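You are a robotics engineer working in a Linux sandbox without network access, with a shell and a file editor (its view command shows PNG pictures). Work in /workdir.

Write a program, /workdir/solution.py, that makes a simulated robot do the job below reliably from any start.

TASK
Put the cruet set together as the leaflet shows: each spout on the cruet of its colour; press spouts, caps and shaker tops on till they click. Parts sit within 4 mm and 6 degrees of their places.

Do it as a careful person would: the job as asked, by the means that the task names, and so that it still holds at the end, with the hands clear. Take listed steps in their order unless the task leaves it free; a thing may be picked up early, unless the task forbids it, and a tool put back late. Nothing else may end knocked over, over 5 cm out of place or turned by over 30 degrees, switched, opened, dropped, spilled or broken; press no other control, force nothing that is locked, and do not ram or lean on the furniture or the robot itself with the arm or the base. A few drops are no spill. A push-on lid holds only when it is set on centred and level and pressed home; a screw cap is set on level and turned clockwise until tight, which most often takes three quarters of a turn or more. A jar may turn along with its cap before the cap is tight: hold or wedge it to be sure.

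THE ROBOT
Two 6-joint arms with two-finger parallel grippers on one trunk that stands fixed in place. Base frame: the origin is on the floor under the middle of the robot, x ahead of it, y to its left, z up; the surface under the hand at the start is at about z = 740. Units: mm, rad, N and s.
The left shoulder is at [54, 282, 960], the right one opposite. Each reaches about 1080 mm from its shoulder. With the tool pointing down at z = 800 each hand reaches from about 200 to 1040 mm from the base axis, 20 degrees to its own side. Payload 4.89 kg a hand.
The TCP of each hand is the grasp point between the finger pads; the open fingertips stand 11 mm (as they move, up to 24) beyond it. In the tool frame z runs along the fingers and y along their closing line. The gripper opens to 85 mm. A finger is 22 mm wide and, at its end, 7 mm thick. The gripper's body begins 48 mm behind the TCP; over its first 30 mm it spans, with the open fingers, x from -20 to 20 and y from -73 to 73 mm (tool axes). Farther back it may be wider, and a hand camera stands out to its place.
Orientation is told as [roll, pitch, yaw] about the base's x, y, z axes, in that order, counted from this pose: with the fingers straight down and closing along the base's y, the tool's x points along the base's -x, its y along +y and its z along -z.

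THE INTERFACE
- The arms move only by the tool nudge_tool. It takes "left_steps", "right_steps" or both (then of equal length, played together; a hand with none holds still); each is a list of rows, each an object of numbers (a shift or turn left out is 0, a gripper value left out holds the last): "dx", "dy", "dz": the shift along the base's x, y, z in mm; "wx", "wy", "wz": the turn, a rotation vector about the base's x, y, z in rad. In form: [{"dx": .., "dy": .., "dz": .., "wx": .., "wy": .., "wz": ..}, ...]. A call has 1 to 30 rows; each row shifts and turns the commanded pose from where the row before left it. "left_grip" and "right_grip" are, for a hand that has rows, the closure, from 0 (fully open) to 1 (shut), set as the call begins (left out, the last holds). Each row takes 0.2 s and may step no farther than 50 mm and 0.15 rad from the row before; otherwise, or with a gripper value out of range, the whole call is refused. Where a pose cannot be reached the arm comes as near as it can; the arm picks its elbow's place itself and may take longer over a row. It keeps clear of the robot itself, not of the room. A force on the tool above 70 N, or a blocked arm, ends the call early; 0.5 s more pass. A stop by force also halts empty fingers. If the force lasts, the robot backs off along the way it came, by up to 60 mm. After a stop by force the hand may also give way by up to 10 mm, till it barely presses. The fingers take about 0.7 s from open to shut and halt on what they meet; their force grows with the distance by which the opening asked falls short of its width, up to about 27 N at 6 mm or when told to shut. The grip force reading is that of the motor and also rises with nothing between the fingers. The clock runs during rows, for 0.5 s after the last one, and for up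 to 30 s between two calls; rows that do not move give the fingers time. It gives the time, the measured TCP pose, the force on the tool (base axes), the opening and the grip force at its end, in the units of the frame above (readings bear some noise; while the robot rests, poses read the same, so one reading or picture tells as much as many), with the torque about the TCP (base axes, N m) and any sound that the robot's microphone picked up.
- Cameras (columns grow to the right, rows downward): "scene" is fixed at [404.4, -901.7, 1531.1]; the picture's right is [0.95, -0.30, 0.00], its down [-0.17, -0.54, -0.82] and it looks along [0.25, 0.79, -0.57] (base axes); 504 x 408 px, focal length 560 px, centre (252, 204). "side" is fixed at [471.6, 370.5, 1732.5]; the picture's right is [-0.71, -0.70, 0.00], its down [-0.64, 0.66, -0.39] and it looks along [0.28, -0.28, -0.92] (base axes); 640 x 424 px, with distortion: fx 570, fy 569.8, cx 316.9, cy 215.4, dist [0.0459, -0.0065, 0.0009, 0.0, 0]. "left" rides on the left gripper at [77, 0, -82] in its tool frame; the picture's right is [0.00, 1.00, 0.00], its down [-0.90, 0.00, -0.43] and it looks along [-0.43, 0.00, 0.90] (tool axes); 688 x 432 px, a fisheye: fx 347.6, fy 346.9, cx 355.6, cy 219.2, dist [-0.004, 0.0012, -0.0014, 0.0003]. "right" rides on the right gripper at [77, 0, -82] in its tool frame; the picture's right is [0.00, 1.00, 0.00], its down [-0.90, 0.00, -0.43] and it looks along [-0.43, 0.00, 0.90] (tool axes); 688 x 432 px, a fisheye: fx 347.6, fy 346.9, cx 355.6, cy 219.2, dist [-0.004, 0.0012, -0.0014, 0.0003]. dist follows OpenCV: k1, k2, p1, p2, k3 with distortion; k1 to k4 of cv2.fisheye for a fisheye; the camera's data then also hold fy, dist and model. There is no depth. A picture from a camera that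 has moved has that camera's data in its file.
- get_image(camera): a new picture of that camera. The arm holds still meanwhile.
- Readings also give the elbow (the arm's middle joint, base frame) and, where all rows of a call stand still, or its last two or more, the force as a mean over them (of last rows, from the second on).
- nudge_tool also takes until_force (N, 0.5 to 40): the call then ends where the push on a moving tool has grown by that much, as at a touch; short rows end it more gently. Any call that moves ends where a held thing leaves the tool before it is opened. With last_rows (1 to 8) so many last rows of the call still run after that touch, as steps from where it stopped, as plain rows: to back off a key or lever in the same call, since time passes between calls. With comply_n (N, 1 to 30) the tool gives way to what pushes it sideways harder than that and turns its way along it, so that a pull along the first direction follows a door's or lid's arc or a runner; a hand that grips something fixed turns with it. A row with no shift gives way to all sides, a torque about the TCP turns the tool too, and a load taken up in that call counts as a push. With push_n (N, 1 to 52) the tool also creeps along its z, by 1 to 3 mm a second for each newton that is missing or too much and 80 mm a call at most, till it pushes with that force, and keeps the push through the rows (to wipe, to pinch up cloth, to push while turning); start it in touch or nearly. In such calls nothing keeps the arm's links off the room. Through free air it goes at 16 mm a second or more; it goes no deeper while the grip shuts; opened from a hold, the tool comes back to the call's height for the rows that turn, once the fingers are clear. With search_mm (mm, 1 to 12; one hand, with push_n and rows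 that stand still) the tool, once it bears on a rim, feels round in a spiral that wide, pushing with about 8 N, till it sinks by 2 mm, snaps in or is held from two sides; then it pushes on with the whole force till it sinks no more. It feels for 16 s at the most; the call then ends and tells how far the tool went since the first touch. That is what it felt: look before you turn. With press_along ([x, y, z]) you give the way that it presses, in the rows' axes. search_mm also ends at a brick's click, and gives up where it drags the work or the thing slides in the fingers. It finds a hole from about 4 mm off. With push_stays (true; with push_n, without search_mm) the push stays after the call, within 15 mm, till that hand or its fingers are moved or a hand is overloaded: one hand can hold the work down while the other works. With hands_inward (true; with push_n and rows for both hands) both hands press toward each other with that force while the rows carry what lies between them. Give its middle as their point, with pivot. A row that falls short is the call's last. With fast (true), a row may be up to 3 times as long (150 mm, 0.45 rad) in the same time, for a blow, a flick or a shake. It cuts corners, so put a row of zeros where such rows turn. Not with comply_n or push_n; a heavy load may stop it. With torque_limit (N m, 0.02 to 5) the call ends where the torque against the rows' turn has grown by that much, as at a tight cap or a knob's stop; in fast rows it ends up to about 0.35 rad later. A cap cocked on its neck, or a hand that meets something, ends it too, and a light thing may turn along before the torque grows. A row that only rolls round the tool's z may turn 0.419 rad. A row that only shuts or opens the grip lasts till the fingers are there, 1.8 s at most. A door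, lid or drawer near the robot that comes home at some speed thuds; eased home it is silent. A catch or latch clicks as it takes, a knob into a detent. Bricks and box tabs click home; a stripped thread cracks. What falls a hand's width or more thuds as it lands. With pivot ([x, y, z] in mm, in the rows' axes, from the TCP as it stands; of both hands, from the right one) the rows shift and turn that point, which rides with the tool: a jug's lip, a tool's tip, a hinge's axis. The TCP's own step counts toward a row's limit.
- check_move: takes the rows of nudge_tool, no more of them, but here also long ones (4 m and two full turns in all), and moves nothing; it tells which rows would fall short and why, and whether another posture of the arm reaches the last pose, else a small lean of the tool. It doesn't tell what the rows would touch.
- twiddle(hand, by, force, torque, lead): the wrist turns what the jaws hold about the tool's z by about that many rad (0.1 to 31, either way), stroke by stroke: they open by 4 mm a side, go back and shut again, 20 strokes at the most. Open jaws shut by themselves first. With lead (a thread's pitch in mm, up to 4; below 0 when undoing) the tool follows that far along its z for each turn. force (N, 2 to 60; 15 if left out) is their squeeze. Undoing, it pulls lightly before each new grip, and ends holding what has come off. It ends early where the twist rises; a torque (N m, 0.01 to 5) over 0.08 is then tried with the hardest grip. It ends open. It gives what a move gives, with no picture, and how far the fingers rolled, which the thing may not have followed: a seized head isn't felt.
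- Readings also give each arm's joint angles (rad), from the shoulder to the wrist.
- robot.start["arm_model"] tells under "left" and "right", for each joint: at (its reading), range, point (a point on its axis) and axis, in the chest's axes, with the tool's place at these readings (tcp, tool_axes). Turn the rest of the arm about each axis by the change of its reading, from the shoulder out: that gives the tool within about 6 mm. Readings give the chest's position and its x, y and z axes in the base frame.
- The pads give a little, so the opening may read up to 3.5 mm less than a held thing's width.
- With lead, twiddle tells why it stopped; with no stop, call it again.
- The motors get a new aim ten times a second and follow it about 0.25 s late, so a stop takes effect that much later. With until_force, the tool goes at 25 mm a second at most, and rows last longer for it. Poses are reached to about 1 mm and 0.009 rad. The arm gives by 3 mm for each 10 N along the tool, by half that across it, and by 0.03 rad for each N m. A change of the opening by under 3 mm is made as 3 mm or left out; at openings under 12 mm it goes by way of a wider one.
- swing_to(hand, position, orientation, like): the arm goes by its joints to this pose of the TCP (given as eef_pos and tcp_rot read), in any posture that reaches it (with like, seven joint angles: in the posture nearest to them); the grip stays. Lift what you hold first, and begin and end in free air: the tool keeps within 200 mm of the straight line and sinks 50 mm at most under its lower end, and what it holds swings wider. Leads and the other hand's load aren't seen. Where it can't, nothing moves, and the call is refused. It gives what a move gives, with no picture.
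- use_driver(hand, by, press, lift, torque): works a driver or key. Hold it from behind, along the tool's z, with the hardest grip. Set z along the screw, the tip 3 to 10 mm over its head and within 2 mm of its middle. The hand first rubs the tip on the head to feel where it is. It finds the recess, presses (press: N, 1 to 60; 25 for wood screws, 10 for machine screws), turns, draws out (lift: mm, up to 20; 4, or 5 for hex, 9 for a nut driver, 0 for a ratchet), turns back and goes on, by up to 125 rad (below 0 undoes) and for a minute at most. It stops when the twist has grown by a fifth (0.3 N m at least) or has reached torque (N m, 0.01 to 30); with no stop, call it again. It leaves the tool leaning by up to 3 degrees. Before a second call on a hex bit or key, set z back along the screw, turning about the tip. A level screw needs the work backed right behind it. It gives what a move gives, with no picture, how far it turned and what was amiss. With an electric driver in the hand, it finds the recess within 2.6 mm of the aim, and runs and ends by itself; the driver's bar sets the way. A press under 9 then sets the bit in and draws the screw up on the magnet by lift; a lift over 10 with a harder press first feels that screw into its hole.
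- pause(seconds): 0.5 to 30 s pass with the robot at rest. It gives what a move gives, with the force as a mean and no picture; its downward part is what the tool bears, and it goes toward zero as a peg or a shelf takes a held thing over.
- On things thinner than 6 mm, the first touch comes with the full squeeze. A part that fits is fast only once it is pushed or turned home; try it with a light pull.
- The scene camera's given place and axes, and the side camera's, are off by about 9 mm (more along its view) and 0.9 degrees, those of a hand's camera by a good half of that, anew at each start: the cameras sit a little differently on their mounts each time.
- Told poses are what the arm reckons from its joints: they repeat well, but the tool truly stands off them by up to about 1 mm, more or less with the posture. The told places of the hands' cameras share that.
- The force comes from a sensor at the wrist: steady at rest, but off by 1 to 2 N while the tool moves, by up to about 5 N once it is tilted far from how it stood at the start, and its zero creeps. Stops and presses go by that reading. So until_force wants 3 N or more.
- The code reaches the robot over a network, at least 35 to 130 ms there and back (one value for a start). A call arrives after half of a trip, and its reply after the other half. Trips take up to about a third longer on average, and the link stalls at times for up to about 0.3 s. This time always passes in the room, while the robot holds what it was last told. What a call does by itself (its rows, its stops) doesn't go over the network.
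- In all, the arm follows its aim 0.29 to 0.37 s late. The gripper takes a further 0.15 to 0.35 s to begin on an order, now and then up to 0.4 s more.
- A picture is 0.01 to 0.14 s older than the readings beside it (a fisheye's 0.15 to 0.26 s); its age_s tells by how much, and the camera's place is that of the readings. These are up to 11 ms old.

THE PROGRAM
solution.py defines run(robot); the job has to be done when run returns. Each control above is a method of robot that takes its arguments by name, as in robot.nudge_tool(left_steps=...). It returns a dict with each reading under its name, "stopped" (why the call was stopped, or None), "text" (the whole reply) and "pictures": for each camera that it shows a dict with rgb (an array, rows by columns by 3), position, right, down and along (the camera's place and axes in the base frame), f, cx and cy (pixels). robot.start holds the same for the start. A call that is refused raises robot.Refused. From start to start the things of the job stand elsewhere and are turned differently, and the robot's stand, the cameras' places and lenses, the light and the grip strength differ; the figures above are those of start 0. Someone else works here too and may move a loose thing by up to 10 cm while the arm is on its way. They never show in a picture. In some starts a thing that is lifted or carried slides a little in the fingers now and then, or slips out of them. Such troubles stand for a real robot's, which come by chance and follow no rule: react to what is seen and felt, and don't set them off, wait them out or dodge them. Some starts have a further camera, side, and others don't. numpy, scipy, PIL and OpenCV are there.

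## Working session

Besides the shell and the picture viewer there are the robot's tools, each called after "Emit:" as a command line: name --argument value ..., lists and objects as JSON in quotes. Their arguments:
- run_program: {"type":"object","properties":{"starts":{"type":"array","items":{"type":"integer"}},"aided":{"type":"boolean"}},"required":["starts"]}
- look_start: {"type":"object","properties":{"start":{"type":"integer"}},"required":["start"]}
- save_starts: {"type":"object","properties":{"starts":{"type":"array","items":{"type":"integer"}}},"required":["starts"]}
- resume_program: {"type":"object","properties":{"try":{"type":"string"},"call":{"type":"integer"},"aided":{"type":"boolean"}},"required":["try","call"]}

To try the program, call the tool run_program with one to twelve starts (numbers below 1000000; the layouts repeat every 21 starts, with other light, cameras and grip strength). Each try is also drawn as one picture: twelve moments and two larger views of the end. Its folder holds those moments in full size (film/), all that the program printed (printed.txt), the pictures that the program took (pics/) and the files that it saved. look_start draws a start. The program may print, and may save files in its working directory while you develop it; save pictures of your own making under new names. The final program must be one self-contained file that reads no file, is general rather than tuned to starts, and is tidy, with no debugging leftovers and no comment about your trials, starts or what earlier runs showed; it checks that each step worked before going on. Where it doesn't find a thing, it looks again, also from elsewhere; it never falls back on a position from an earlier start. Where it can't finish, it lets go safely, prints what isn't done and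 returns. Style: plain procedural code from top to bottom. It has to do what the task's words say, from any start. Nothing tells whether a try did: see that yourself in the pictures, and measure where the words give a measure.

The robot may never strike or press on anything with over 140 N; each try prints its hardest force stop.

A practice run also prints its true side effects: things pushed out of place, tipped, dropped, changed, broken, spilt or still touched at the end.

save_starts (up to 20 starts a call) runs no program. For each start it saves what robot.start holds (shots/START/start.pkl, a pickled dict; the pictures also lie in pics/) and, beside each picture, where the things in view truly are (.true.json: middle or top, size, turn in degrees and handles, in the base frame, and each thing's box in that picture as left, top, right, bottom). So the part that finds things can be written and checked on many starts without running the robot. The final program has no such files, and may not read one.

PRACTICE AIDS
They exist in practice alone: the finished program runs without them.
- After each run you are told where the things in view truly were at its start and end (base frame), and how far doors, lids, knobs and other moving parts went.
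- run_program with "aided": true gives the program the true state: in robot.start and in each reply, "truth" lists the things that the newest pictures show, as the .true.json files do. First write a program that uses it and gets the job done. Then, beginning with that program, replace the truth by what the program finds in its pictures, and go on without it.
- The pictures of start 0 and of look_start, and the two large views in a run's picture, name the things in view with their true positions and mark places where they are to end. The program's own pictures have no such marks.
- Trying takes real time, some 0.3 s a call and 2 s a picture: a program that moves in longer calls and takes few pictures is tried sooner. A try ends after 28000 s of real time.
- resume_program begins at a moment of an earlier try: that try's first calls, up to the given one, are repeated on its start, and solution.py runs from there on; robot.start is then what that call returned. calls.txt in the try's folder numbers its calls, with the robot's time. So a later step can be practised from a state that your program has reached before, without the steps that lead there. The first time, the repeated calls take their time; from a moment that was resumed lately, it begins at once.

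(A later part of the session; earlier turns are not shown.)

```bash
cd /workdir && cat src/b_vision.py src/c_motion.py
```

```text
# ---------------------------------------------------------------- pictures

def with_strong_hues(rgb):
    """A smoothed picture in which a change of hue counts for more than a shadow."""
    grey = rgb.mean(2, keepdims=True, dtype=np.float32)
    return cv2.GaussianBlur(grey, (0, 0), 0.7)[..., None] + 2.5 * cv2.GaussianBlur(rgb - grey, (0, 0), 1.0)


def make_view(picture, tcp, opening):
    """A hand camera's picture together with the pose of the tool that it was taken from."""
    told = np.array([picture['right'], picture['down'], picture['along']]).T
    view = dict(picture, tcp=np.array(tcp, float), tool=Rotation.from_matrix(told).as_matrix() @ CAMERA_AXES.T)
    view.update(image=with_strong_hues(picture['rgb']), opening=opening)
    return mounted(view, state['mount'])


def mounted(view, mount):
    """The view with the camera's shift and turn on its mount taken into account."""
    return dict(view, eye=view['tcp'] + view['tool'] @ (CAMERA_PLACE + CAMERA_AXES @ mount[:3]),
                axes=view['tool'] @ CAMERA_AXES @ turn(mount[3:]))


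def project(view, points):
    seen = (points - view['eye']) @ view['axes']
    radius = np.hypot(seen[..., 0], seen[..., 1]) + 1e-9
    angle = np.arctan2(radius, seen[..., 2])
    scale = angle * np.polyval([*view['dist'][3::-1], 1], angle ** 2) / radius
    return seen[..., :2] * scale[..., None] * [view['f'], view['fy']] + [view['cx'], view['cy']]


def sample(image, pixels):
    flat = pixels.reshape(-1, 2).astype(np.float32)
    grid = np.resize(flat, (len(flat) // 1000 + 1, 1000, 2))
    values = cv2.remap(image, grid, None, cv2.INTER_LINEAR)
    return values.reshape(-1, *image.shape[2:])[:len(flat)].reshape(*pixels.shape[:-1], *image.shape[2:])


def clear_mask(view):
    """1 where the picture shows the room, 0 on its border, outside the lens and on the robot's own fingers."""
    if 'clear' not in view:
        rows, columns = view['rgb'].shape[:2]
        mask = np.zeros((rows, columns), np.uint8)
        cv2.circle(mask, (int(view['cx']), int(view['cy'])), int(view['f'] * 1.02), 1, -1)
        mask[:4] = mask[-4:] = 0
        mask[:, :4] = mask[:, -4:] = 0
        for box in hand_boxes(view['opening']):
            corners = np.array([[x, y, z] for x in box[:2] for y in box[2:4] for z in box[4:]])
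            pixels = project(view, view['tcp'] + corners @ view['tool'].T)
            cv2.fillConvexPoly(mask, cv2.convexHull(np.round(pixels).astype(np.int32)), 0)
        view['clear'] = mask.astype(np.float32)
    return view['clear']


# ---------------------------------------------------------------- fitting shapes to edges

def ring(z, a, b, radius, step):
    """Points round a level rectangle with rounded corners, and the direction of the line at each."""
    pieces = []
    for k, (x, y) in enumerate(((a, b), (b, a), (a, b), (b, a))):
        quarter = spin(k * np.pi / 2).T
        if y > radius:
            points, ways = segment(np.array([x, radius - y, z]), np.array([x, y - radius, z]), step)
            pieces.append((points @ quarter, ways @ quarter))
        if radius > 0:
            count = max(4 if x == radius else 1, int(radius * np.pi / 2 / step))
            angles = (np.arange(count) + 0.5) * np.pi / 2 / count
            c, s = np.cos(angles), np.sin(angles)
            points = np.c_[x - radius + radius * c, y - radius + radius * s, 0 * c + z]
            pieces.append((points @ quarter, np.c_[-s, c, 0 * c] @ quarter))
    return joined(pieces)


def segment(p, q, step):
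    length = np.linalg.norm(q - p)
    along = np.linspace(min(2.5, length / 4), length - min(2.5, length / 4), max(4, int(length / step)))
    way = (q - p) / length
    return p + along[:, None] * way, np.tile(way, (len(along), 1))


def joined(pieces):
    return np.vstack([p for p, _ in pieces]), np.vstack([t for _, t in pieces])


def in_sight(view, item, points, others):
    """Which of these points on a thing are hidden neither by itself, nor by other things, nor by the fingers."""
    rays = (view['eye'] - points) / np.linalg.norm(view['eye'] - points, axis=1)[:, None]
    way = (points[:, None] + rays[:, None] * np.r_[1:12:1.5, 12:150:3.5][:, None]).astype(np.float32)
    keep = (sample(clear_mask(view), project(view, points)) > 0.99) & (distance_to(item, way).min(1) > -0.15)
    sight = (view['eye'] - middle_of(item)) / np.linalg.norm(view['eye'] - middle_of(item))
    for other in others:
        aside = np.linalg.norm(np.cross(middle_of(other) - middle_of(item), sight))
        if keep.any() and aside < radius_of(item['shape']) + radius_of(other['shape']):
            keep[keep] = distance_to(other, way[keep][:, 1:]).min(1) > 0.7
    return keep


def outline(view, item, others=(), step=2.0):
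    """The edges of a thing that the view can show: points and directions in the thing's own frame."""
    eye = (view['eye'] - item['place']) @ item['axes']
    pieces = [ring(*line, step) for line in LINES.get(item['shape'], [])]
    slant = np.hypot(*eye[:2]) / np.linalg.norm(eye)
    angles = np.linspace(0, 2 * np.pi, 180, endpoint=False) + 0.01
    normals = np.c_[np.cos(angles), np.sin(angles)]
    foot, _, *size = SOLIDS[item['shape']][0]
    pieces.append(ring(foot, *size, step))
    for foot, top, a, b, radius in SOLIDS[item['shape']]:
        pieces.append(ring(top, a, b, radius, step))
        wall = np.sign(normals) * [a - radius, b - radius] + radius * normals
        facing = ((eye[:2] - wall) * normals).sum(1) > 0
        if slant > 0.2:
            pieces += [segment(np.r_[xy, foot], np.r_[xy, top], step / slant)
                       for xy in wall[facing != np.roll(facing, 1)]]
    points, ways = joined(pieces)
    keep = in_sight(view, item, item['place'] + points @ item['axes'].T, others)
    return points[keep], ways[keep]


def pixels_and_normals(view, points, ways):
    pixels = project(view, points)
    along = project(view, points + 0.3 * ways) - pixels
    along /= np.linalg.norm(along, axis=-1, keepdims=True) + 1e-9
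    return pixels, along[..., ::-1] * [1, -1]


def edge_strength(before, after):
    """From 0 to 1: how clear a step between two colours is."""
    step = np.linalg.norm(after - before, axis=-1) / (8 + 0.04 * np.linalg.norm(after + before, axis=-1))
    return step / (1 + step)


def nearest_edges(view, points, ways, reach):
    """For each point of an outline the best edge within reach (pixels): its pixel, normal and strength."""
    pixels, normals = pixels_and_normals(view, points, ways)
    offsets = np.arange(-reach - 1, reach + 1.01, 0.5)
    line = pixels[:, None] + offsets[:, None] * normals[:, None]
    along = (normals[:, ::-1] * [1, -1])[:, None]
    profile = sum(sample(view['image'], line + k * along) for k in (-1.2, 0, 1.2)) / 3
    slope = np.linalg.norm(profile[:, 2:] - profile[:, :-2], axis=2)
    peaks = (slope[:, 1:-1] >= slope[:, :-2]) & (slope[:, 1:-1] >= slope[:, 2:])
    strength = edge_strength(profile[:, :-4], profile[:, 4:]) * peaks
    best = np.argmax(strength * np.exp(-(offsets[2:-2] / reach) ** 2), axis=1)
    each = np.arange(len(points))
    a, b, c = (slope[each, best + k] for k in range(3))
    shift = offsets[best + 2] + 0.5 * np.clip((a - c) / (2 * (a - 2 * b + c) - 1e-6), -0.5, 0.5)
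    return pixels + shift[:, None] * normals, normals, strength[each, best]


def edge_score(view, item, points, ways, shifts=np.zeros(3), gap=1.0):
    """How well a thing's outline, or each shifted copy of it, lies on edges: on the whole and on its weakest side."""
    pixels, normals = pixels_and_normals(view, item['place'] + shifts[..., None, :] + points @ item['axes'].T,
                                         ways @ item['axes'].T)
    along = normals[..., ::-1] * [1, -1]
    image = view['image']
    across = edge_strength(sample(image, pixels - gap * normals), sample(image, pixels + gap * normals))
    grain = edge_strength(sample(image, pixels - gap * along), sample(image, pixels + gap * along))
    scores = (across - grain) * sample(clear_mask(view), pixels)
    x, y = (points[:, :2] / SOLIDS[item['shape']][0][2:4]).T
    sides = np.argmax([x, -x, 0.99 * y, -0.99 * y], axis=0)
    means = [scores[..., sides == k].mean(-1) for k in range(4) if (sides == k).sum() >= 4]
    return 0.6 * scores.mean(-1) + 0.4 * np.min(means + [scores.mean(-1)], axis=0)


def fit(view, item, spread, others=(), frame=np.eye(3)):
    """Lays a thing onto the picture's edges. spread: how far it may shift along and turn about the frame's axes."""
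    spread = np.array(spread, float)
    free = spread > 0
    pivot = item.get('pivot', middle_of(item))

    def posed(x):
        change = np.zeros(6)
        change[free] = x * spread[free]
        rotation = turn(frame @ change[3:])
        return pivot + frame @ change[:3] + rotation @ (item['place'] - pivot), rotation @ item['axes']

    points, ways = outline(view, item, others)
    if len(points) < 12:
        return dict(item, score=0.0, count=len(points))
    x = np.zeros(free.sum())
    for reach in (4, 2.5, 1.5):
        p, r = posed(x)
        edges, normals, strength = nearest_edges(view, p + points @ r.T, ways @ r.T, reach)

        def misses(y):
            q, s = posed(y)
            return ((project(view, q + points @ s.T) - edges) * normals).sum(1)
        now = misses(x)
        slopes = np.array([misses(x + 1e-3 * e) - now for e in np.eye(len(x))]).T / 1e-3
        for _ in range(4):
            weights = strength ** 2 / (1 + (now / (0.3 * reach)) ** 2)
            change = -np.linalg.solve(slopes.T * weights @ slopes + np.eye(len(x)), slopes.T * weights @ now + x)
            x, now = x + change, now + slopes @ change
    found = dict(item, place=posed(x)[0], axes=posed(x)[1], count=len(points))
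    return dict(found, score=float(edge_score(view, found, points, ways)))


def search(view, item, radius, step, yaws=(0.0,), others=(), stretch=1):
    """The pose near this one, shifted and turned on the level, whose outline lies best on the edges."""
    grid = np.arange(-int(stretch * radius / step), int(stretch * radius / step) + 1) * step
    shifts = np.array([[x, y, 0] for x in grid for y in grid if np.hypot(x / stretch, y) <= radius + 1e-6])
    shifts = shifts @ spin(yaw_of(item['axes'])).T
    gap = max(1.0, 0.7 * step * view['f'] / np.linalg.norm(view['eye'] - item['place']))
    best = dict(item, score=-1.0)
    for yaw in yaws:
        turned = dict(item, place=middle_of(item) + spin(yaw) @ (item['place'] - middle_of(item)),
                      axes=spin(yaw) @ item['axes'])
        points, ways = outline(view, turned, others, step=5.0 if item['shape'] in HOLLOWS else 2.5)
        if len(points) >= 10:
            scores = edge_score(view, turned, points, ways, shifts, gap)
            if scores.max() > best['score']:
                best = dict(turned, place=turned['place'] + shifts[scores.argmax()], score=scores.max())
    return best


def measure(view, item, radius=2, others=(), yaws=(0.0,)):
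    """Finds a thing again within the radius of where it was, at the same height."""
    found = search(view, item, radius, 1.0 if radius < 8 else 2.0, yaws, others)
    return fit(view, found, [2, 2, 0, 0, 0, 0.05 if PERIOD[item['shape']] else 0], others)


def fit_mount(views, stand):
    """The camera's shift and turn on its mount, from views of the stand. Also gives the median miss in pixels."""
    x = np.r_[state['mount'], np.zeros(4)]
    spread = np.r_[4, 4, 8, 0.01, 0.01, 0.01, 30, 30, 0.5, 0.3]

    def posed(y, lift=0):
        return dict(stand, place=stand['place'] + y[6:9] + lift * UP, axes=spin(y[9]) @ stand['axes'])

    def misses(y):
        p, r = posed(y)['place'], posed(y)['axes']
        return np.concatenate([((project(mounted(view, y[:6]), p + points @ r.T) - edges) * normals).sum(1) * strength
                               for view, (points, edges, normals, strength) in zip(views, outlines)] + [y / spread])

    for lifts, radius, yaws in ((np.arange(-16, 17, 4), 16, (-0.03, 0, 0.03)), ([0], 4, [0])):
        outlines = []
        for view in views:
            view = mounted(view, x[:6])
            own = max((search(view, posed(x, lift), radius, 2, yaws) for lift in lifts), key=lambda t: t['score'])
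            own = fit(view, own, [5, 5, 5, 0.01, 0.01, 0.05])
            points, ways = outline(view, own)
            edges = nearest_edges(view, own['place'] + points @ own['axes'].T, ways @ own['axes'].T, 1.5)
            outlines.append((points, *edges))
        for scale in (5, 0.5):
            x = least_squares(misses, x, x_scale=spread, loss='soft_l1', f_scale=scale).x
    return x[:6], posed(x), np.median(np.abs(misses(x)))


# ---------------------------------------------------------------- spotting things

def spot(view, shape, centre, half, count, within=None):
    """The likeliest poses of an upright shape on the level of the centre and up to half (mm) to its sides."""
    step = 2.5 if shape in HOLLOWS else 1.5
    size = cv2.getOptimalDFTSize(int(2 * (half + radius_of(shape)) / step))
    grid = (np.arange(size) - size // 2) * step
    level = centre + np.dstack([*np.meshgrid(grid, grid), np.zeros((size, size))])
    pixels = project(view, level + MARKS[shape][0][0] * UP)
    image = sample(view['image'], pixels)
    slopes = [cv2.Sobel(image, cv2.CV_32F, *order, scale=0.25) for order in ((1, 0), (0, 1))]
    doubled = ((slopes[0] + 1j * slopes[1]) ** 2).sum(2)
    contrast = np.sqrt(np.abs(doubled)) + 1e-3
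    strength = contrast / (contrast + 8 + 0.08 * np.linalg.norm(image, axis=2))
    clear = cv2.erode(sample(clear_mask(view), pixels), np.ones((3, 3), np.uint8))
    spectrum = np.fft.fft2(doubled / contrast ** 2 * strength * clear)
    points, ways = joined([ring(*line, step / 2) for line in MARKS[shape]])
    _, a, b, corner = MARKS[shape][0]
    yaws = [0.0] if a == corner else np.arange(0, np.pi, 1.6 * step / max(a, b))
    best, turns = np.full((size, size), -1.0), np.zeros((size, size))
    for yaw in yaws:
        cells = np.round(points @ spin(yaw).T / step).astype(int) % size
        pattern = np.zeros((size, size), np.complex64)
        np.add.at(pattern, (cells[:, 1], cells[:, 0]), -((ways[:, 0] + 1j * ways[:, 1]) * np.exp(1j * yaw)) ** 2)
        scores = np.fft.ifft2(spectrum * np.conj(np.fft.fft2(pattern))).real / len(points)
        turns[scores > best] = yaw
        best = np.maximum(best, scores)
    best[np.abs(level - centre).max(2) > half] = -1
    if within:
        best[solid_distance(HOLLOWS['tray'], (level + 9 * UP - within['place']) @ within['axes']) > -5] = -1
    found = []
    for _ in range(count):
        cell = np.unravel_index(best.argmax(), best.shape)
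        found.append(thing(shape, level[cell], spin(turns[cell]), score=best[cell]))
        best[(np.abs((level - level[cell]) @ found[-1]['axes']) < [max(14, 0.8 * a), max(8, 0.8 * b), 1]).all(2)] = -1
    return found


def shade_of(view, item, others=()):
    """The colour of a thing's upper faces, which mirror the room least, or None if too little of them shows."""
    points = item['place'] + joined([ring(*line, 3) for line in FACES[item['shape']]])[0] @ item['axes'].T
    points = points[in_sight(view, item, points, others)]
    if len(points) < 8:
        return None
    red, green, blue = colour = np.median(sample(view['rgb'], project(view, points)), axis=0) + 1
    return np.log([red / green, blue / green, colour.mean() / (np.median(view['rgb'].mean(2)) + 1)])


def shade_gap(shade, colour):
    return np.linalg.norm((shade - COLOURS[colour]) * [1, 1, 0.4])

# ---------------------------------------------------------------- moving

def reading(name):
    return np.array(state['reply'][f"{state['hand']}_{name}"], float)


def opening():
    return float(reading('gripper_width'))


def measured_pose():
    return reading('eef_pos'), Rotation.from_euler('xyz', reading('tcp_rot')).as_matrix() @ POINTING_DOWN


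def posture(place, axes):
    """For a tool pose: how far the wrist is from the shoulder, the last joint's angle, and the arm's heading."""
    side = 1 if state['hand'] == 'left' else -1
    wrist = place - 242 * axes[:, 2] - state['shoulder']
    bearing = np.arctan2(wrist[1], wrist[0]) + side * np.arcsin(min(1.0, 134 / np.hypot(*wrist[:2])))
    link = np.cross(axes[:, 2], heading(bearing + np.pi / 2))
    link /= np.linalg.norm(link)
    wrist = wrist - 100 * link
    roll = np.arctan2(np.cross(link, axes[:, 0]) @ axes[:, 2], -link @ axes[:, 0])
    return np.hypot(wrist @ heading(bearing), wrist[2]), roll, bearing


def reachable(place, axes, farthest=802):
    distance, roll, _ = posture(place, axes)
    return 150 < distance < farthest and abs(roll) < 2.9


def bearing_at(place):
    """The tool's yaw at which, pointing down at this place, the last joint is in the middle of its range."""
    return posture(at_height(place, 900), POINTING_DOWN)[2]


def send(rows, **options):
    """Plays rows of (shift, turn), keeping track of the pose, of clicks and of the held part. Tells whether all ran."""
    hand = state['hand']
    for first in range(0, len(rows), 30):
        part = rows[first:first + 30]
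        steps = [dict(zip(('dx', 'dy', 'dz', 'wx', 'wy', 'wz'), map(float, row))) for row in part]
        state['reply'] = state['robot'].nudge_tool(**{f'{hand}_steps': steps}, **options)
        sounds = ' '.join(line for line in state['reply']['text'].split('\n') if line.startswith('heard'))
        state['clicked'] |= 'snap' in sounds or 'click' in sounds
        if state['held'] and opening() < 3:
            #log 'LOST', state['held']['shape'], reading('eef_pos')
            state['held'], state['last seen'] = None, at_height(reading('eef_pos'), TABLE)
        if state['reply']['stopped'] or 'out of reach' in state['reply']['text']:
            state['place'], state['axes'] = measured_pose()
            return False
        for row in part:
            state['place'], state['axes'] = state['place'] + row[:3], turn(row[3:]) @ state['axes']
    return True


def angles_of(place, axes):
    """The tool's roll, pitch and yaw, with the yaw counted so that the last joint stays within its range."""
    roll, pitch, yaw = Rotation.from_matrix(axes @ POINTING_DOWN).as_euler('xyz')
    middle = sum(posture(place, axes)[1:])
    return np.array([roll, pitch, middle + (yaw - middle + np.pi) % (2 * np.pi) - np.pi])


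def drawn_in(place, axes):
    """The place itself, or the nearest one toward the shoulder that the arm reaches with these axes."""
    inward = at_height(state['shoulder'] - place, 0) / apart(state['shoulder'], place)
    while posture(place, axes)[0] > 810 and apart(state['shoulder'], place) > 400:
        place = place + 3 * inward
    return place


def rows_through(poses, step=45.0):
    """Rows that take the tool from its commanded pose through these poses in straight lines."""
    rows = []
    place, axes = state['place'], state['axes']
    for goal, goal_axes in poses:
        start, first, last = place, angles_of(place, axes), angles_of(goal, goal_axes)
        count = int(max(np.linalg.norm(goal - start) / step, np.linalg.norm(last - first) / 0.125)) + 1
        for s in np.arange(1, count + 1) / count:
            r = tool_axes(*(first + s * (last - first))[::-1])
            p = goal if s == 1 else drawn_in(start + s * (goal - start), r)
            row = np.r_[p - place, Rotation.from_matrix(r @ axes.T).as_rotvec()]
            pieces = int(max(np.linalg.norm(row[:3]) / 49, np.linalg.norm(row[3:]) / 0.148)) + 1
            rows += [row / pieces] * pieces
            place, axes = p, r
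    return rows


def move(*poses, step=45.0, still=0, **options):
    """Moves through the poses and rests there for some rows. Tells whether it arrived."""
    arrived = send(rows_through(poses, step) + [np.zeros(6)] * still, **options)
    if arrived and still >= 2:
        place, axes = measured_pose()
        state['place'] = state['place'] + 0.6 * (place - state['place'])
        state['axes'] = turn(0.5 * Rotation.from_matrix(axes @ state['axes'].T).as_rotvec()) @ state['axes']
    return arrived


def shift(by, **options):
    return move((state['place'] + by, state['axes']), **options)


def grip(width):
    """The option that sets the fingers to this opening as a move begins."""
    return {f"{state['hand']}_grip": float(np.clip(1 - width / 85.2, 0, 1))}


def set_opening(width):
    send([np.zeros(6)], **grip(width))


def look():
    """A picture from the hand camera. The arm has to be at rest."""
    picture = state['robot'].get_image(camera=state['hand'])['pictures'][state['hand']]
    return make_view(picture, reading('eef_pos'), opening())


def take_hand(hand):
    state['hand'] = hand
    model = state['robot'].start['arm_model'][hand]
    state['shoulder'] = np.array(state['robot'].start['chest position']) + model['point'][0]
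    state['place'], state['axes'] = measured_pose()



def play_of(part):
    """The room to leave under a carried part, which may slide down between the pads."""
    return 24 if part['shape'] == 'bottle' else 14


def clear_height():
    """The TCP's height at which the fingers and what they hold pass over everything."""
    top = max([TRAY_FLOOR + height_of('bottle')] + [part['place'][2] + height_of(part['shape']) for part in seated()])
    held = state['held']
    return top + (max(42, play_of(held) - (state['axes'] @ held['place'])[2]) if held else 44)


def travel(place, axes, height, **options):
    """Goes up to this height, over to the place and down to it."""
    start, start_axes = state['place'], state['axes']
    over = drawn_in(at_height(place, max(height, place[2])), axes)
    poses = [(over, axes)] + [(place, axes)] * bool(np.linalg.norm(over - place) > 1)
    if start[2] < height - 1:
        poses.insert(0, (drawn_in(at_height(start, height), start_axes), start_axes))
    return move(*poses, **options)


def look_at(target, distance, yaw=0.0, pitch=0.15):
    """A picture of the target from this far off, or from as near as the arm gets. yaw is counted from the arm's."""
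    axes = tool_axes(bearing_at(target) + yaw, pitch)
    place = target - axes @ (CAMERA_PLACE + distance * np.array([-0.31, 0, 0.95]))
    height = clear_height()
    travel(drawn_in(at_height(place, max(place[2], height)), axes), axes, height, still=3,
           **({} if state['held'] else grip(85.2)))
    return look()
```

```bash
cd /workdir && cat src/d_world.py
```

```text
# ---------------------------------------------------------------- what is where

def seated(stand=None):
    """The parts that are in the stand, in the base frame."""
    stand = stand or state['stand']
    return [dict(part, place=stand['place'] + stand['axes'] @ part['place'], axes=stand['axes'] @ part['axes'])
            for part in state['seated']]


def known(but=None):
    """All known things but this one."""
    items = [state['stand'], *state['trays'].values(), *seated(), *state['loose']]
    return [item for item in items
            if not but or item['shape'] != but['shape'] or apart(item['place'], but['place']) > 12]


def tray_under(place):
    return next((tray for tray in state['trays'].values() if solid_distance(
        SOLIDS['tray'][0], (at_height(place, TRAY_FLOOR) - tray['place']) @ tray['axes']) < 0), None)


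def on_floor(place):
    """The point of the table or of a tray under this place."""
    return at_height(place, state['stand']['place'][2] + (TRAY_FLOOR - TABLE) * bool(tray_under(place)))


def find_stand(robot):
    """Finds the stand, beginning where the scene camera is aimed, and measures the hand camera's mount on it."""
    scene = robot.start['pictures']['scene']
    eye, along = np.array(scene['position'], float), np.array(scene['along'], float)
    aim = eye + along * (TABLE - eye[2]) / along[2]
    for aside, yaw in ((0, 0), (0, 1.2), (250, 0), (-250, 0), (500, 0), (-500, 0)):
        centre = aim + aside * heading(bearing_at(aim) + np.pi / 2)
        view = look_at(centre, 450, yaw)
        guesses = [search(view, dict(guess, place=guess['place'] + lift * UP), 10, 2, (-0.03, 0, 0.03))
                   for guess in spot(view, 'stand', centre, 330, 4) for lift in (-12, 0, 12)]
        stand = max((fit(view, guess, [5, 5, 5, 0, 0, 0.05]) for guess in guesses), key=lambda item: item['score'])
        #log 'guess', show(stand)
        if stand['score'] < 0.25:
            continue
        stand['place'] = at_height(stand['place'], TABLE)
        views = [look_at(stand['place'] + 40 * UP, 205, yaw, pitch)
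                 for yaw, pitch in ((-1.8, 0), (-0.6, -0.35), (0, 0.1), (0.6, 0.35), (1.8, 0))]
        mount, stand, miss = fit_mount(views, stand)
        worst = min(measure(mounted(view, mount), stand)['score'] for view in views)
        #log 'mount', mount[:3], np.degrees(mount[3:]), show(stand), miss, worst
        if miss < 0.3 and worst > 0.3:
            state['mount'], state['stand'] = mount, stand
            return True
    return False


def follow_stand(view):
    """Measures the stand in this view. If it is not where it was, looks for it from farther off."""
    old, others = state['stand'], seated() + state['loose'] + in_hand(view)
    near, moved = fit(view, old, [1, 1, 0, 0, 0, 0.01], others), measure(view, old, 6, others, (-0.02, 0, 0.02))
    stand = near if near['score'] > 0.8 * moved['score'] else moved
    #log 'stand', show(stand), stand['place'] - old['place']
    for yaw in (0, 1.0, -1.0, None):
        if stand['score'] > (0.24 if stand is near else 0.28):
            state['stand'] = stand
            return True
        if yaw is None:
            return False
        view = look_at(old['place'], 330, yaw)
        guesses = [dict(guess, axes=guess['axes'] @ spin(np.pi * (guess['axes'][:, 0] @ old['axes'][:, 0] < 0)))
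                   for guess in spot(view, 'stand', old['place'], 150, 5)]
        stand = max((measure(view, guess, 5, seated(guess) + in_hand(view), (-0.02, 0, 0.02))
                     for guess in guesses + [old]), key=lambda item: item['score'])
        #log 'stand again', show(stand), stand['place'] - old['place']


def redness(view, tray):
    """The logarithm of red to green on the greenest quarter of a tray's floor."""
    grid = np.linspace(-1, 1, 21)
    pixels = project(view, tray['place'] + np.array([[120 * x, 140 * y, 4] for x in grid for y in grid]) @ tray['axes'].T)
    red, green, _ = sample(view['rgb'], pixels[sample(clear_mask(view), pixels) > 0.99]).T + 1.0
    return np.percentile(np.log(red / green), 25)


def find_trays():
    """Finds the teal and the grey tray, which lie on opposite sides of the stand."""
    centre = state['stand']['place']
    trays = []
    for yaw, pitch in ((0, 0.15), (0.6, 0), (-0.6, 0), (1.5, 0.2)):
        view = look_at(centre, 480, yaw, pitch)
        guesses = [measure(view, guess, 8, yaws=(-0.02, 0, 0.02)) for guess in spot(view, 'tray', centre, 450, 8)]
        trays += [dict(tray, redness=redness(view, tray)) for tray in guesses
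                  if tray['score'] > 0.22 and tray['count'] > 400 and 190 < apart(tray['place'], centre) < 430]
        #log 'trays?', [(show(tray), tray['redness']) for tray in trays]
        pairs = [(teal, grey) for teal in trays for grey in trays if teal['redness'] < grey['redness'] - 0.15
                 and apart(teal['place'], grey['place']) > 0.88 * sum(apart(t['place'], centre) for t in (teal, grey))]
        if pairs:
            teal, grey = max(pairs, key=lambda pair: sum(tray['score'] * tray['count'] for tray in pair))
            state['trays'].update(teal=teal, grey=grey)
            return


def follow_tray(name, views):
    """Measures a tray anew, near where it was or else anywhere in the first of these views."""
    old = state['trays'][name]
    for guesses in ([old], spot(views[0], 'tray', old['place'], 130, 3)):
        tray = max((measure(view, guess, 8, state['loose'], (-0.03, 0, 0.03)) for view in views for guess in guesses),
                   key=lambda item: item['score'])
        #log 'TRAY', name, show(tray), tray['place'] - old['place']
        if tray['score'] > 0.25:
            state['trays'][name] = tray
            return


def still_wanted(shape):
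    done = [part['name'] for part in state['seated']]
    return [step for step in STEPS if step['shape'] == shape and step['name'] not in done]


def candidates(views, shape, centre, others):
    """Upright things of this shape near the centre that show at the same place in both views, the best first."""
    found = []
    yaws = np.arange(0, np.pi / 2, 0.13) if shape == 'bottle' else [0.0]
    tray = tray_under(centre) if shape in DIVIDERS else None
    for view in views:
        for guess in spot(view, shape, on_floor(centre), 200, len(still_wanted(shape)) + 5, tray):
            guess = measure(view, dict(guess, place=on_floor(guess['place'])), 3, others, yaws)
            if shape in DIVIDERS:
                guess = measure(view, search(view, guess, 1, 1, others=others, stretch=45), 1, others)
            fits = [fit(each, guess, [0.7, 0.7, 0, 0, 0, 0.01 * bool(PERIOD[shape])], others) for each in views]
            scores = [each['score'] for each in fits if each['count'] >= 12]
            shades = [shade_of(each, guess, others) for each in views if shape in FACES]
            shades = [shade for shade in shades if shade is not None]
            if scores and (shades or shape not in FACES):
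                score = min(scores) if len(scores) == 2 else scores[0] - 0.12
                found.append(dict(guess, score=score, shade=np.mean(shades, axis=0) if shades else None))
    return sorted(found, key=lambda item: -item['score'])


def survey(centre, shapes, yaw=0.0):
    """Looks at the surroundings of a place from two sides and notes the loose parts of these shapes there."""
    views = [look_at(centre, 310, yaw, 0.05), look_at(centre, 310, yaw + 0.9, 0.3)]
    for name, tray in state['trays'].items():
        if apart(tray['place'], centre) < 150:
            follow_tray(name, views)
    for shape in [shape for shape in shapes if still_wanted(shape)]:
        old = [part for part in state['loose'] if part['shape'] == shape]
        state['loose'] = [part for part in state['loose'] if part['shape'] != shape]
        parts = []
        for part in candidates(views, shape, centre, known()):
            free = all(distance_to(other, middle_of(part)) > SOLIDS[shape][0][3] - 2
                       for other in known() + parts if other['shape'] != 'tray')
            grey = shape in ('top', 'cap') and np.hypot(*part['shade'][:2]) < 0.3
            #log '  cand', show(part), part['shade'], free
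            if part['score'] > 0.17 and free and (grey or shape not in ('top', 'cap')):
                parts.append(part)
        parts += [part for part in old if apart(part['place'], centre) > 170
                  and all(apart(part['place'], other['place']) > 15 for other in parts)]
        colours = [step.get('colour') for step in still_wanted(shape)]
        costs = np.array([[(shade_gap(part['shade'], colour) ** 2 if colour else 0) - 0.3 * part['score']
                           for colour in colours] for part in parts]).reshape(-1, len(colours))
        for k, c in zip(*linear_sum_assignment(np.minimum(costs, 0.4))):
            if costs[k, c] < 0.4:
                state['loose'].append(dict(parts[k], colour=colours[c]))
                #log 'LOOSE', colours[c], show(parts[k]), parts[k]['shade']


def loose_part(step):
    """A loose part for this step: a known one, else one that is found by looking round."""
    shapes = ('bottle', 'spout') if step['shape'] in ('bottle', 'spout') else ('long', 'short', 'top', 'cap')
    home = state['trays'].get('teal' if 'bottle' in shapes else 'grey')
    stand = state['stand']['place']
    places = [state.pop('last seen')] if 'last seen' in state else []
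    places += [home['place']] if home else []
    places += [stand] + [stand + reach * heading(bearing_at(stand) + side * np.pi / 2)
                         for reach in (200, 400) for side in (1, -1)]
    for tries, place in enumerate(places + [None]):
        parts = [part for part in state['loose'] if (part['shape'], part['colour']) == (step['shape'], step.get('colour'))]
        if parts or place is None:
            return min(parts, key=lambda part: apart(part['place'], state['shoulder']), default=None)
        survey(place, shapes, -0.5 * (tries % 3))
```

```bash
cd /workdir && cat src/e_hands.py
```

```text
# ---------------------------------------------------------------- taking hold

def hand_points(opening):
    """Points on the fingers, the gripper's body and the camera, in the tool frame."""
    boxes = [(box, 5) for box in hand_boxes(opening)[::3]] + [(box, 9) for box in hand_boxes(opening)]
    boxes += [((-40, 40, -45, 45, -160, -78), 20), ((-20, 20, -45, 45, -78, -48), 14), ((55, 105, -24, 24, -120, -70), 12)]
    grids = [np.meshgrid(*[np.linspace(a, b, int((b - a) / step) + 2) for a, b in np.reshape(box, (3, 2))])
             for box, step in boxes]
    return np.vstack([np.reshape(grid, (3, -1)).T for grid in grids])


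def room_for(points, place, axes, others):
    """How far these points of the hand stay from other things, and those behind the fingers from the table."""
    world = place + points @ axes.T
    gaps = [distance_to(other, world).min() for other in others
            if other['shape'] != 'tray' and apart(other['place'], place) < radius_of(other['shape']) + 170]
    above = world[world[:, 2] > state['stand']['place'][2] + 7]
    gaps += [distance_to(other, above).min() + 1 for other in others if other['shape'] == 'tray']
    return min(gaps + [world[points[:, 2] < -20, 2].min() - TRAY_FLOOR - 8])


def grasp_place(part, axes, along=0.0):
    """Where the TCP has to be to hold an upright part with the tool at these axes."""
    height, width = GRIPS[part['shape']][:2]
    tips = part['place'] + along * part['axes'][:, 0] + (height + 11 * abs(axes[2, 0])) * UP
    return tips - fingertip(width) * axes[:, 2]


def seat_for(step, support, yaw=0.0):
    return thing(step['shape'], support['place'] + support['axes'] @ step['foot'],
                 support['axes'] @ spin(step.get('yaw', 0.0) + yaw))


def support_of(step):
    return state['stand'] if step['on'] == 'stand' else next(part for part in seated() if part['name'] == step['on'])


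def plan_grasp(part, step):
    """Chooses a hold that suits both the part's place and its seat. None if the arm does not reach them."""
    shape, support = part['shape'], support_of(step)
    yaws = np.arange(0, 2 * np.pi - 0.01, np.pi if shape in DIVIDERS else np.pi / 12)
    turns = np.arange(0, 2 * np.pi - 0.01, PERIOD[shape] or np.pi / 12)
    now = posture(state['place'], state['axes'])[1]

    def poses(item, pitch, along, rise):
        result = {}
        for k, yaw in enumerate(yaws):
            axes = item['axes'] @ tool_axes(yaw, pitch)
            place = grasp_place(item, axes, along)
            if reachable(place, axes) and reachable(place + rise * UP, axes, 808):
                result[k] = place, axes, posture(place, axes)[1]
        return result

    plans = []
    for pitch in (0, 0.15, 0.3, 0.45) + ((-0.15, -0.3) if len(yaws) > 2 else ()):
        for along in (0, 54, -54) if shape == 'long' else [0]:
            takes = poses(part, pitch, along, 50)
            puts = {}
            for turned in turns:
                if PERIOD[shape] or not puts:
                    puts[turned] = poses(seat_for(step, support, turned), pitch, along, 60)
                for k, take in takes.items():
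                    put = puts[turned].get(k) if PERIOD[shape] else puts[0].get((k + round(turned * 12 / np.pi)) % 24)
                    if put:
                        cost = (4 * abs(pitch) - 1.5 * min(pitch, 0) + abs(along) / 20 + 0.25 * abs(take[2] - now)
                                + 0.4 * abs(put[2] - take[2]) + 0.1 * abs(put[2]))
                        plans.append((cost, dict(yaw=yaws[k], pitch=pitch, along=along, turn=turned), take, put))
    wide, narrow = hand_points(GRIPS[shape][2]), hand_points(GRIPS[shape][1] + 8)
    rooms, best = {}, (np.inf, None)
    for cost, plan, take, put in sorted(plans, key=lambda plan: plan[0]):
        if cost > best[0]:
            break
        for pose, points, others in ((take, wide, known(part)), (put, narrow, known(support if shape in LIDS else part))):
            if id(pose) not in rooms:
                rooms[id(pose)] = room_for(points, *pose[:2], others)
            cost += max(0, 5 - rooms[id(pose)]) ** 2 / 6
        if cost < best[0]:
            best = cost, dict(plan, cost=cost)
    return best[1]


def forget(part):
    state['loose'] = [other for other in state['loose'] if other is not part]
    state['last seen'] = part['place']


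def pick_up(part, plan):
    """Goes over the part, measures it there and takes it. Tells whether it is held."""
    shape = part['shape']
    height, width, wide, _ = GRIPS[shape]
    down = height_of(shape) - height
    axes = part['axes'] @ tool_axes(plan['yaw'], plan['pitch'])
    hover = grasp_place(part, axes, plan['along']) + (down + 22) * UP
    if shape in DIVIDERS:
        hover += 50 * axes[:, 1] * np.sign(axes[:, 1] @ (state['shoulder'] - hover))
    forget(part)
    if not travel(hover, axes, clear_height(), still=3, **grip(wide)):
        return False
    view = look()
    found = measure(view, part, 5, known(), (-0.06, -0.03, 0, 0.03, 0.06) if PERIOD[shape] else [0])
    #log 'PICK', show(found), found['place'] - part['place']
    if found['score'] < 0.18:
        return False
    axes = found['axes'] @ tool_axes(plan['yaw'], plan['pitch'])
    place = grasp_place(found, axes, plan['along'])
    move((place + (down + 8) * UP, axes), step=25, still=2)
    if move((place + (down + 3) * UP, axes), (place, axes), step=8, still=1, until_force=8):
        set_opening(0)
        if abs(opening() - width) < 4:
            offset = axes.T @ (found['place'] - measured_pose()[0]) * [1, 0, 1]
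            state['held'] = dict(found, place=offset, axes=axes.T @ found['axes'], turn=plan['turn'], origin=found)
            shift(14 * UP, step=7)
            return bool(state['held'])
        set_opening(wide)
    shift(50 * UP)
    return False


def in_hand(view):
    """A list of what the fingers hold, in the base frame."""
    held = state['held']
    return [dict(held, place=view['tcp'] + view['tool'] @ held['place'], axes=view['tool'] @ held['axes'],
                 pivot=view['tcp'] + 14 * view['tool'][:, 2])] if held else []


def note_held(view, found):
    if found['score'] > 0.17:
        tool = view['tool']
        state['held'].update(place=tool.T @ (found['place'] - view['tcp']), axes=tool.T @ found['axes'])


def measure_divider(view, play):
    """Measures how far the held divider has slid lengthwise, which its ends show, and how it lies across."""
    expected = in_hand(view)[0]
    points, ways = outline(view, expected)
    ends = np.abs(ways[:, 1]) > 0.9
    slides = np.arange(-play, play + 0.1, 0.25)
    shifts = slides[:, None] * expected['axes'][:, 0]
    scores = edge_score(view, expected, points[ends], ways[ends], shifts) - 0.03 * (slides / play) ** 2 if ends.any() else 0
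    guess = dict(expected, place=expected['place'] + shifts[np.argmax(scores - 1e-6 * slides ** 2)])
    found = fit(view, guess, [0.4, 0.5, 0.7, 0, 0, 0.006], frame=expected['axes'])
    #log 'HELD', '%.2f n %d' % (found['score'], found['count']), (found['place'] - expected['place']) @ expected['axes'], 'yaw', np.degrees(yaw_of(expected['axes'].T @ found['axes'])).round(2)
    note_held(view, found)


def slid_pose(view, expected, tilts, sideways):
    """The best fit of the held part as it may have slid up or down, twisted, tilted and slid sideways in the pads."""
    tool = view['tool']
    frame = np.c_[np.cross(tool[:, 1], UP), tool[:, 1], UP]
    slides = np.array([[x, 0, z] for x in sideways for z in np.arange(-12, 8.1, 1.0)])
    twists = np.arange(-0.24, 0.25, 0.04) if PERIOD[expected['shape']] else [0]
    best = (-np.inf, expected)
    for tilt in tilts:
        rotation = turn(tilt * tool[:, 1])
        for twist in twists:
            guess = dict(expected, place=expected['pivot'] + rotation @ (expected['place'] - expected['pivot']),
                         axes=rotation @ expected['axes'] @ spin(twist))
            points, ways = outline(view, guess, step=2.5)
            if len(points) >= 12:
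                scores = edge_score(view, guess, points, ways, slides @ frame.T, 1.3)
                scores -= 0.006 * np.abs(slides).sum(1) + 0.1 * abs(twist) + 0.3 * abs(tilt)
                if scores.max() > best[0]:
                    best = scores.max(), dict(guess, place=guess['place'] + frame @ slides[scores.argmax()])
    return fit(view, best[1], [0.4, 0.3, 1, 0, 0.004, 0.02 * (len(twists) > 1)], frame=frame)


def measure_held(view, in_doubt):
    """Measures how a bottle or lid sits between the pads. A large slide has to show clearly to be believed."""
    expected = in_hand(view)[0]
    foot = min(SOLIDS[expected['shape']], key=lambda solid: abs(2 * solid[2] - view['opening']))[0]
    tips = (view['tcp'] + fingertip(view['opening']) * view['tool'][:, 2] - expected['place'])[2]
    if foot > 10 and tips < foot:
        expected['place'] = expected['place'] - (foot + 4 - tips) * UP
        note_held(view, dict(expected, score=1))
        #log 'NOTE narrower hold', view['opening']
    found = slid_pose(view, expected, [0], [0])
    if in_doubt or found['score'] < 0.2:
        free = slid_pose(view, expected, np.arange(-0.24, 0.25, 0.06), np.arange(-6, 6.1, 0.75))
        if free['score'] > max(0.25, 1.15 * found['score'] + 0.04):
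            found = free
    #log 'HELD', '%.2f n %d' % (found['score'], found['count']), view['tool'].T @ (found['place'] - expected['place']), np.degrees(Rotation.from_matrix(view['tool'].T @ found['axes'] @ state['held']['axes'].T).as_rotvec()).round(1)
    note_held(view, found)


def tool_for(seat):
    """The tool's pose that brings the held part to this pose."""
    axes = seat['axes'] @ state['held']['axes'].T
    return seat['place'] - axes @ state['held']['place'], axes


def let_go():
    """Opens the fingers a little and lifts them clear."""
    shape = state['held']['shape']
    state['held'] = None
    set_opening(GRIPS[shape][1] + 8)
    move((state['place'] + 12 * UP, state['axes']), (drawn_in(state['place'] + 48 * UP, state['axes']), state['axes']),
         step=20, still=3)


def put_back():
    """Stands the held part where it came from, a divider beside its clips."""
    origin = state['held']['origin']
    if origin['shape'] in DIVIDERS:
        across = origin['axes'][:, 1]
        origin = dict(origin, place=origin['place'] + 26 * across * np.sign(across @ (state['shoulder'] - origin['place'])))
    place, axes = tool_for(origin)
    travel(place + 25 * UP, axes, clear_height())
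    move((place - 8 * UP, axes), step=5, until_force=6)
    if state['held']:
        let_go()
        state['loose'].append(origin)


# ---------------------------------------------------------------- putting parts in

def press(force, lowest):
    """Presses down harder and harder, till a click, this force or this height, then eases off."""
    idle = reading('wrist_force')[2]
    for _ in range(15):
        push = reading('wrist_force')[2] - idle
        #log 'PRESS', round(push, 1), round(reading('eef_pos')[2] - lowest, 1), state['clicked']
        if state['clicked'] or push > force or reading('eef_pos')[2] < lowest:
            break
        shift(-np.clip(0.5 * (force - push), 3, 8 if push < 4 else 3) * UP, step=4)
    if state['place'][2] < reading('eef_pos')[2] - 2:
        move((at_height(state['place'], reading('eef_pos')[2] - 0.5), state['axes']))


def hover_by(seat):
    """Takes the held part over its seat, a lid a little aside so that it does not hide its neck."""
    shape = seat['shape']
    place, axes = tool_for(seat)
    place = place + (GRIPS[shape][3] + play_of(seat)) * UP
    if shape in LIDS:
        place = at_height(place - (SOLIDS[shape][0][2] + 12) * heading(yaw_of(axes)), max(place[2], clear_height() - 4))
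    travel(drawn_in(place, axes), axes, clear_height() if apart(state['place'], place) > 100 else place[2], still=3)


def show_end(seat):
    """Holds a divider over the stand so that the camera sees its end against the stand's floor."""
    held, half = state['held'], SOLIDS[seat['shape']][0][2]
    end = held['place'] + held['axes'] @ [half * np.sign(held['axes'][0, 0]), 0, 17]
    for tilt in (0, -0.15, 0.15, -0.3, 0.3, -0.45):
        axes = tool_for(seat)[1] @ turn([0, tilt, 0])
        ray = axes @ (end - CAMERA_PLACE)
        behind = seat['place'] + (half - 30) * heading(yaw_of(axes))
        place = behind + ray * (65 + 2 * half * abs(tilt)) / ray[2] - axes @ end
        if reachable(place, axes, 808):
            break
    travel(drawn_in(place, axes), axes, clear_height() if apart(state['place'], place) > 120 else place[2], still=3)


def aim_at_seat(step, in_doubt):
    """Hovers by the seat with the part, and measures the part and what is to carry it. Gives the seat, or None."""
    shape, turned = step['shape'], state['held']['turn']
    for _ in range(3):
        if shape in DIVIDERS:
            show_end(seat_for(step, state['stand'], turned))
            if state['held']:
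                measure_divider(look(), 8 if in_doubt else 4)
        if state['held']:
            hover_by(seat_for(step, support_of(step), turned))
        if not state['held']:
            break
        view = look()
        if shape not in DIVIDERS:
            measure_held(view, in_doubt)
        if shape in LIDS:
            support = support_of(step)
            found = measure(view, support, 3, known(support) + in_hand(view))
            #log 'SUPPORT', show(found), found['place'] - support['place']
            if found['score'] > 0.15:
                return seat_for(step, found, turned)
        seen = follow_stand(view)
        if not state['held']:
            break
        if seen and shape not in LIDS and apart(view['tcp'], reading('eef_pos')) < 2:
            return seat_for(step, state['stand'], turned)
    return None


def level_on_rim(step):
    """Presses the held divider on the stand's wall that runs the same way. This sets it level between the pads."""
    wall = (np.sign(step['foot'][0]) * 87, 0, 46)
    if step['shape'] == 'long':
        wall = (0, 59 * np.sign(state['stand']['axes'][:, 1] @ (state['shoulder'] - state['stand']['place'])), 46)
    rim = seat_for(dict(step, foot=wall), state['stand'], state['held']['turn'])
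    place, axes = tool_for(rim)
    travel(place + 30 * UP, axes, place[2] + 35)
    if not move((place - 14 * UP, axes), step=4, until_force=9) and state['held']:
        #log 'LEVEL', reading('eef_pos') - place
        state['held']['place'] = state['held']['place'] - (reading('eef_pos')[2] - place[2]) * UP @ axes


def put_in(step):
    """Lowers the held part lightly into its seat. Gives the seat with how far short of it the part is, or None."""
    shape, depth = step['shape'], GRIPS[step['shape']][3]
    spacing = 0.7 if shape in DIVIDERS else 1.2
    for tries, aside in enumerate(((0, 0), (0, 0), (1, 0), (-1, 0), (0, 1), (0, -1))):
        seat = aim_at_seat(step, tries > 0)
        if seat is None:
            return None
        place, axes = tool_for(seat)
        place = place + spacing * seat['axes'] @ [*aside, 0]
        state['clicked'] = False
        move((at_height(place, state['place'][2]), axes), (place + (depth + 9) * UP, axes),
             (place + (depth + 5) * UP, axes), step=15, still=2)
        move((place + (depth + 2) * UP, axes), (place - 5 * UP, axes), step=3.5, until_force=4)
        #log 'TOUCH', step['name'], (reading('eef_pos')[2] - place[2]).round(1), reading('eef_pos') - place
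        #log-truth step
        short = reading('eef_pos')[2] - place[2]
        if state['held'] and (shape in LIDS or 1.5 < short < 10):
            press(11 if shape == 'cap' and short < 4 else 7, place[2] - 3)
        if not state['held']:
            return None
        short = reading('eef_pos')[2] - place[2]
        if state['clicked'] or short < 5.5:
            return dict(seat, short=short)
        move((at_height(state['place'], place[2] + depth + 10), axes), step=12)
        if shape in DIVIDERS and state['held']:
            level_on_rim(step)
        if not state['held']:
            return None
    return None


def check_seated(seat):
    """Looks at the part in its seat, if need be from a second side. Gives it as it was found there, or None."""
    for yaw in (None, 1.2):
        view = look() if yaw is None else look_at(middle_of(seat), 170, yaw)
        found = measure(view, seat, 2, [] if seat['shape'] in DIVIDERS else known())
        #log 'RESULT', show(found), found['place'] - seat['place']
        if found['score'] > 0.15:
            return found
    return None


def press_home(part):
    """Presses on a part's top with shut fingers, a lid till it clicks. Gives how far short of its seat it stays."""
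    lid = part['shape'] in LIDS
    top = part['place'] + (height_of(part['shape']) + 1.3 * lid) * UP
    axes = tool_axes(yaw_of(state['axes'] @ POINTING_DOWN))
    if not reachable(top + 50 * UP, axes):
        axes = state['axes']
    edge = 9 * np.clip(axes[2, 0] / 0.14, -1, 1) * axes[:, 0]
    place = top + edge - fingertip(0) * axes[:, 2] + 2 * abs(axes[2, 0]) * UP
    move((at_height(place, state['place'][2]), axes), still=2, **grip(12 * (part['shape'] == 'bottle')))
    move((place + 14 * UP, axes), step=15)
    move((place + 3 * UP, axes), step=5, until_force=6)
    press(34 if lid else 12, place[2] - 8)
    short = reading('eef_pos')[2] - place[2]
    #log 'PRESSED', state['clicked'], round(short, 1)
    move((drawn_in(place + 28 * UP, axes), axes))
    return short


# ---------------------------------------------------------------- the grey tray

def slide_tray(distance):
    """Pinches the grey tray by its near rim and slides it toward the robot, or back."""
    tray = state['trays']['grey']
    back = tray['axes'][:, 1] * np.sign(tray['axes'][:, 1] @ (tray['place'] - state['shoulder']))
    rim = tray['place'] - 148 * back + 7 * UP
    axes = min((tool_axes(np.arctan2(back[1], back[0]) + side * np.pi / 2) for side in (1, -1)),
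               key=lambda axes: abs(posture(rim, axes)[1]))
    place = rim + fingertip(4) * UP
    travel(place + 22 * UP, axes, clear_height(), **grip(22))
    pinched = move((place, axes), step=8, until_force=5)
    if pinched:
        set_opening(0)
        pinched = 2 < opening() < 7
        if pinched:
            start = state['place']
            shift(-distance * back, step=10, still=1)
            by = at_height(state['place'] - start, 0)
            for item in [part for part in state['loose'] if tray_under(part['place']) is tray] + [tray]:
                item['place'] = item['place'] + by
            state['slid'] -= by @ back
        set_opening(20)
    shift(40 * UP)


def put_tray_back():
    for yaw in (0, 0.9, -0.9):
        if abs(state['slid']) > 15:
            follow_tray('grey', [look_at(state['trays']['grey']['place'], 330, yaw)])
            slide_tray(-state['slid'])


def bring_within_reach():
    """Slides the grey tray nearer, as far as that gives a better hold of the dividers and keeps clear of the stand."""
    tray, stand = state['trays']['grey'], state['stand']
    back = tray['axes'][:, 1] * np.sign(tray['axes'][:, 1] @ (tray['place'] - state['shoulder']))
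    dividers = [part for part in state['loose'] if part['shape'] in DIVIDERS and tray_under(part['place']) is tray]
    corners = stand['place'] + ring(8, 93, 65, 0, 8)[0] @ stand['axes'].T
    costs = {}
    for distance in range(0, 140, 10):
        if distance and distance_to(dict(tray, place=tray['place'] - distance * back), corners).min() < 6:
            break
        plans = [plan_grasp(dict(part, place=part['place'] - distance * back), still_wanted(part['shape'])[0])
                 for part in dividers]
        costs[distance] = sum(plan['cost'] if plan else 20 for plan in plans) + distance / 30 + 3 * bool(distance)
    distance = min(costs, key=costs.get)
    #log 'SLIDE', distance, np.array(list(costs.values()))
    if distance:
        slide_tray(distance + 4)


# ---------------------------------------------------------------- the job

def do_step(step):
    """Fetches a part and seats it, beginning anew if it is lost or sits badly. Tells whether it is in its seat."""
    for _ in range(6):
        part = loose_part(step)
        plan = part and plan_grasp(part, step)
        if not plan:
            return False
        #log 'PLAN', plan
        seat = pick_up(part, plan) and put_in(step)
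        if not seat:
            if state['held']:
                put_back()
            continue
        let_go()
        state['last seen'] = on_floor(seat['place'])
        found, short = check_seated(seat), seat['short']
        home = state['clicked'] if step['shape'] in LIDS else short < 1.5
        for _ in range(2):
            if found and not home:
                short = press_home(found)
                home = state['clicked'] if step['shape'] in LIDS else -5 < short < 2.5
        if home or (found and -5 < short < 2.5):
            stand, found = state['stand'], found or seat
            state['seated'].append(thing(step['shape'], (found['place'] - stand['place']) @ stand['axes'],
                                         stand['axes'].T @ found['axes'], name=step['name'], home=home))
            del state['last seen']
            return True
        if found and short > 0:
            state['loose'].append(dict(found, place=found['place'] + short * UP, colour=step.get('colour')))
    return False


def report():
    """Looks the set over from two sides and prints what is not done."""
    views = [look_at(state['stand']['place'] + 80 * UP, 230, yaw) for yaw in (1.0, 0)]
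    parts = {part['name']: part for part in seated()}
    faults = {'Not done': [step['name'] for step in STEPS if step['name'] not in parts],
              'In place, but no click was heard': [name for name, part in parts.items() if not part['home']],
              'Not seen in its place at the end': [name for name, part in parts.items() if part['shape'] in LIDS and max(
                  measure(view, part, 3, known(part))['score'] for view in views) < 0.13]}
    for fault, names in faults.items():
        if names:
            print(f"{fault}: {', '.join(names)}.")
    if not any(faults.values()):
        print('The cruet set is put together.')


def run(robot):
    state.update(robot=robot, reply=robot.start, mount=np.zeros(6), held=None, clicked=False, stand=None, trays={},
                 loose=[], seated=[], slid=0.0)
    take_hand('right')
    move((np.array([330.0, -420.0, 1150.0]), tool_axes(0)))
    take_hand('left')
    if not find_stand(robot):
        print('Nothing is done: the stand was not found.')
        return
    find_trays()
    for name, shapes in (('teal', ('bottle', 'spout')), ('grey', ('long', 'short', 'top', 'cap'))):
        if name in state['trays']:
            survey(state['trays'][name]['place'], shapes)
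    if state['trays']:
        bring_within_reach()
    for step in STEPS:
        #log '=====', step['name']
        if not do_step(step):
            break
        if step['shape'] == 'long':
            put_tray_back()
    #log '=====', 'end'
    put_tray_back()
    report()
```

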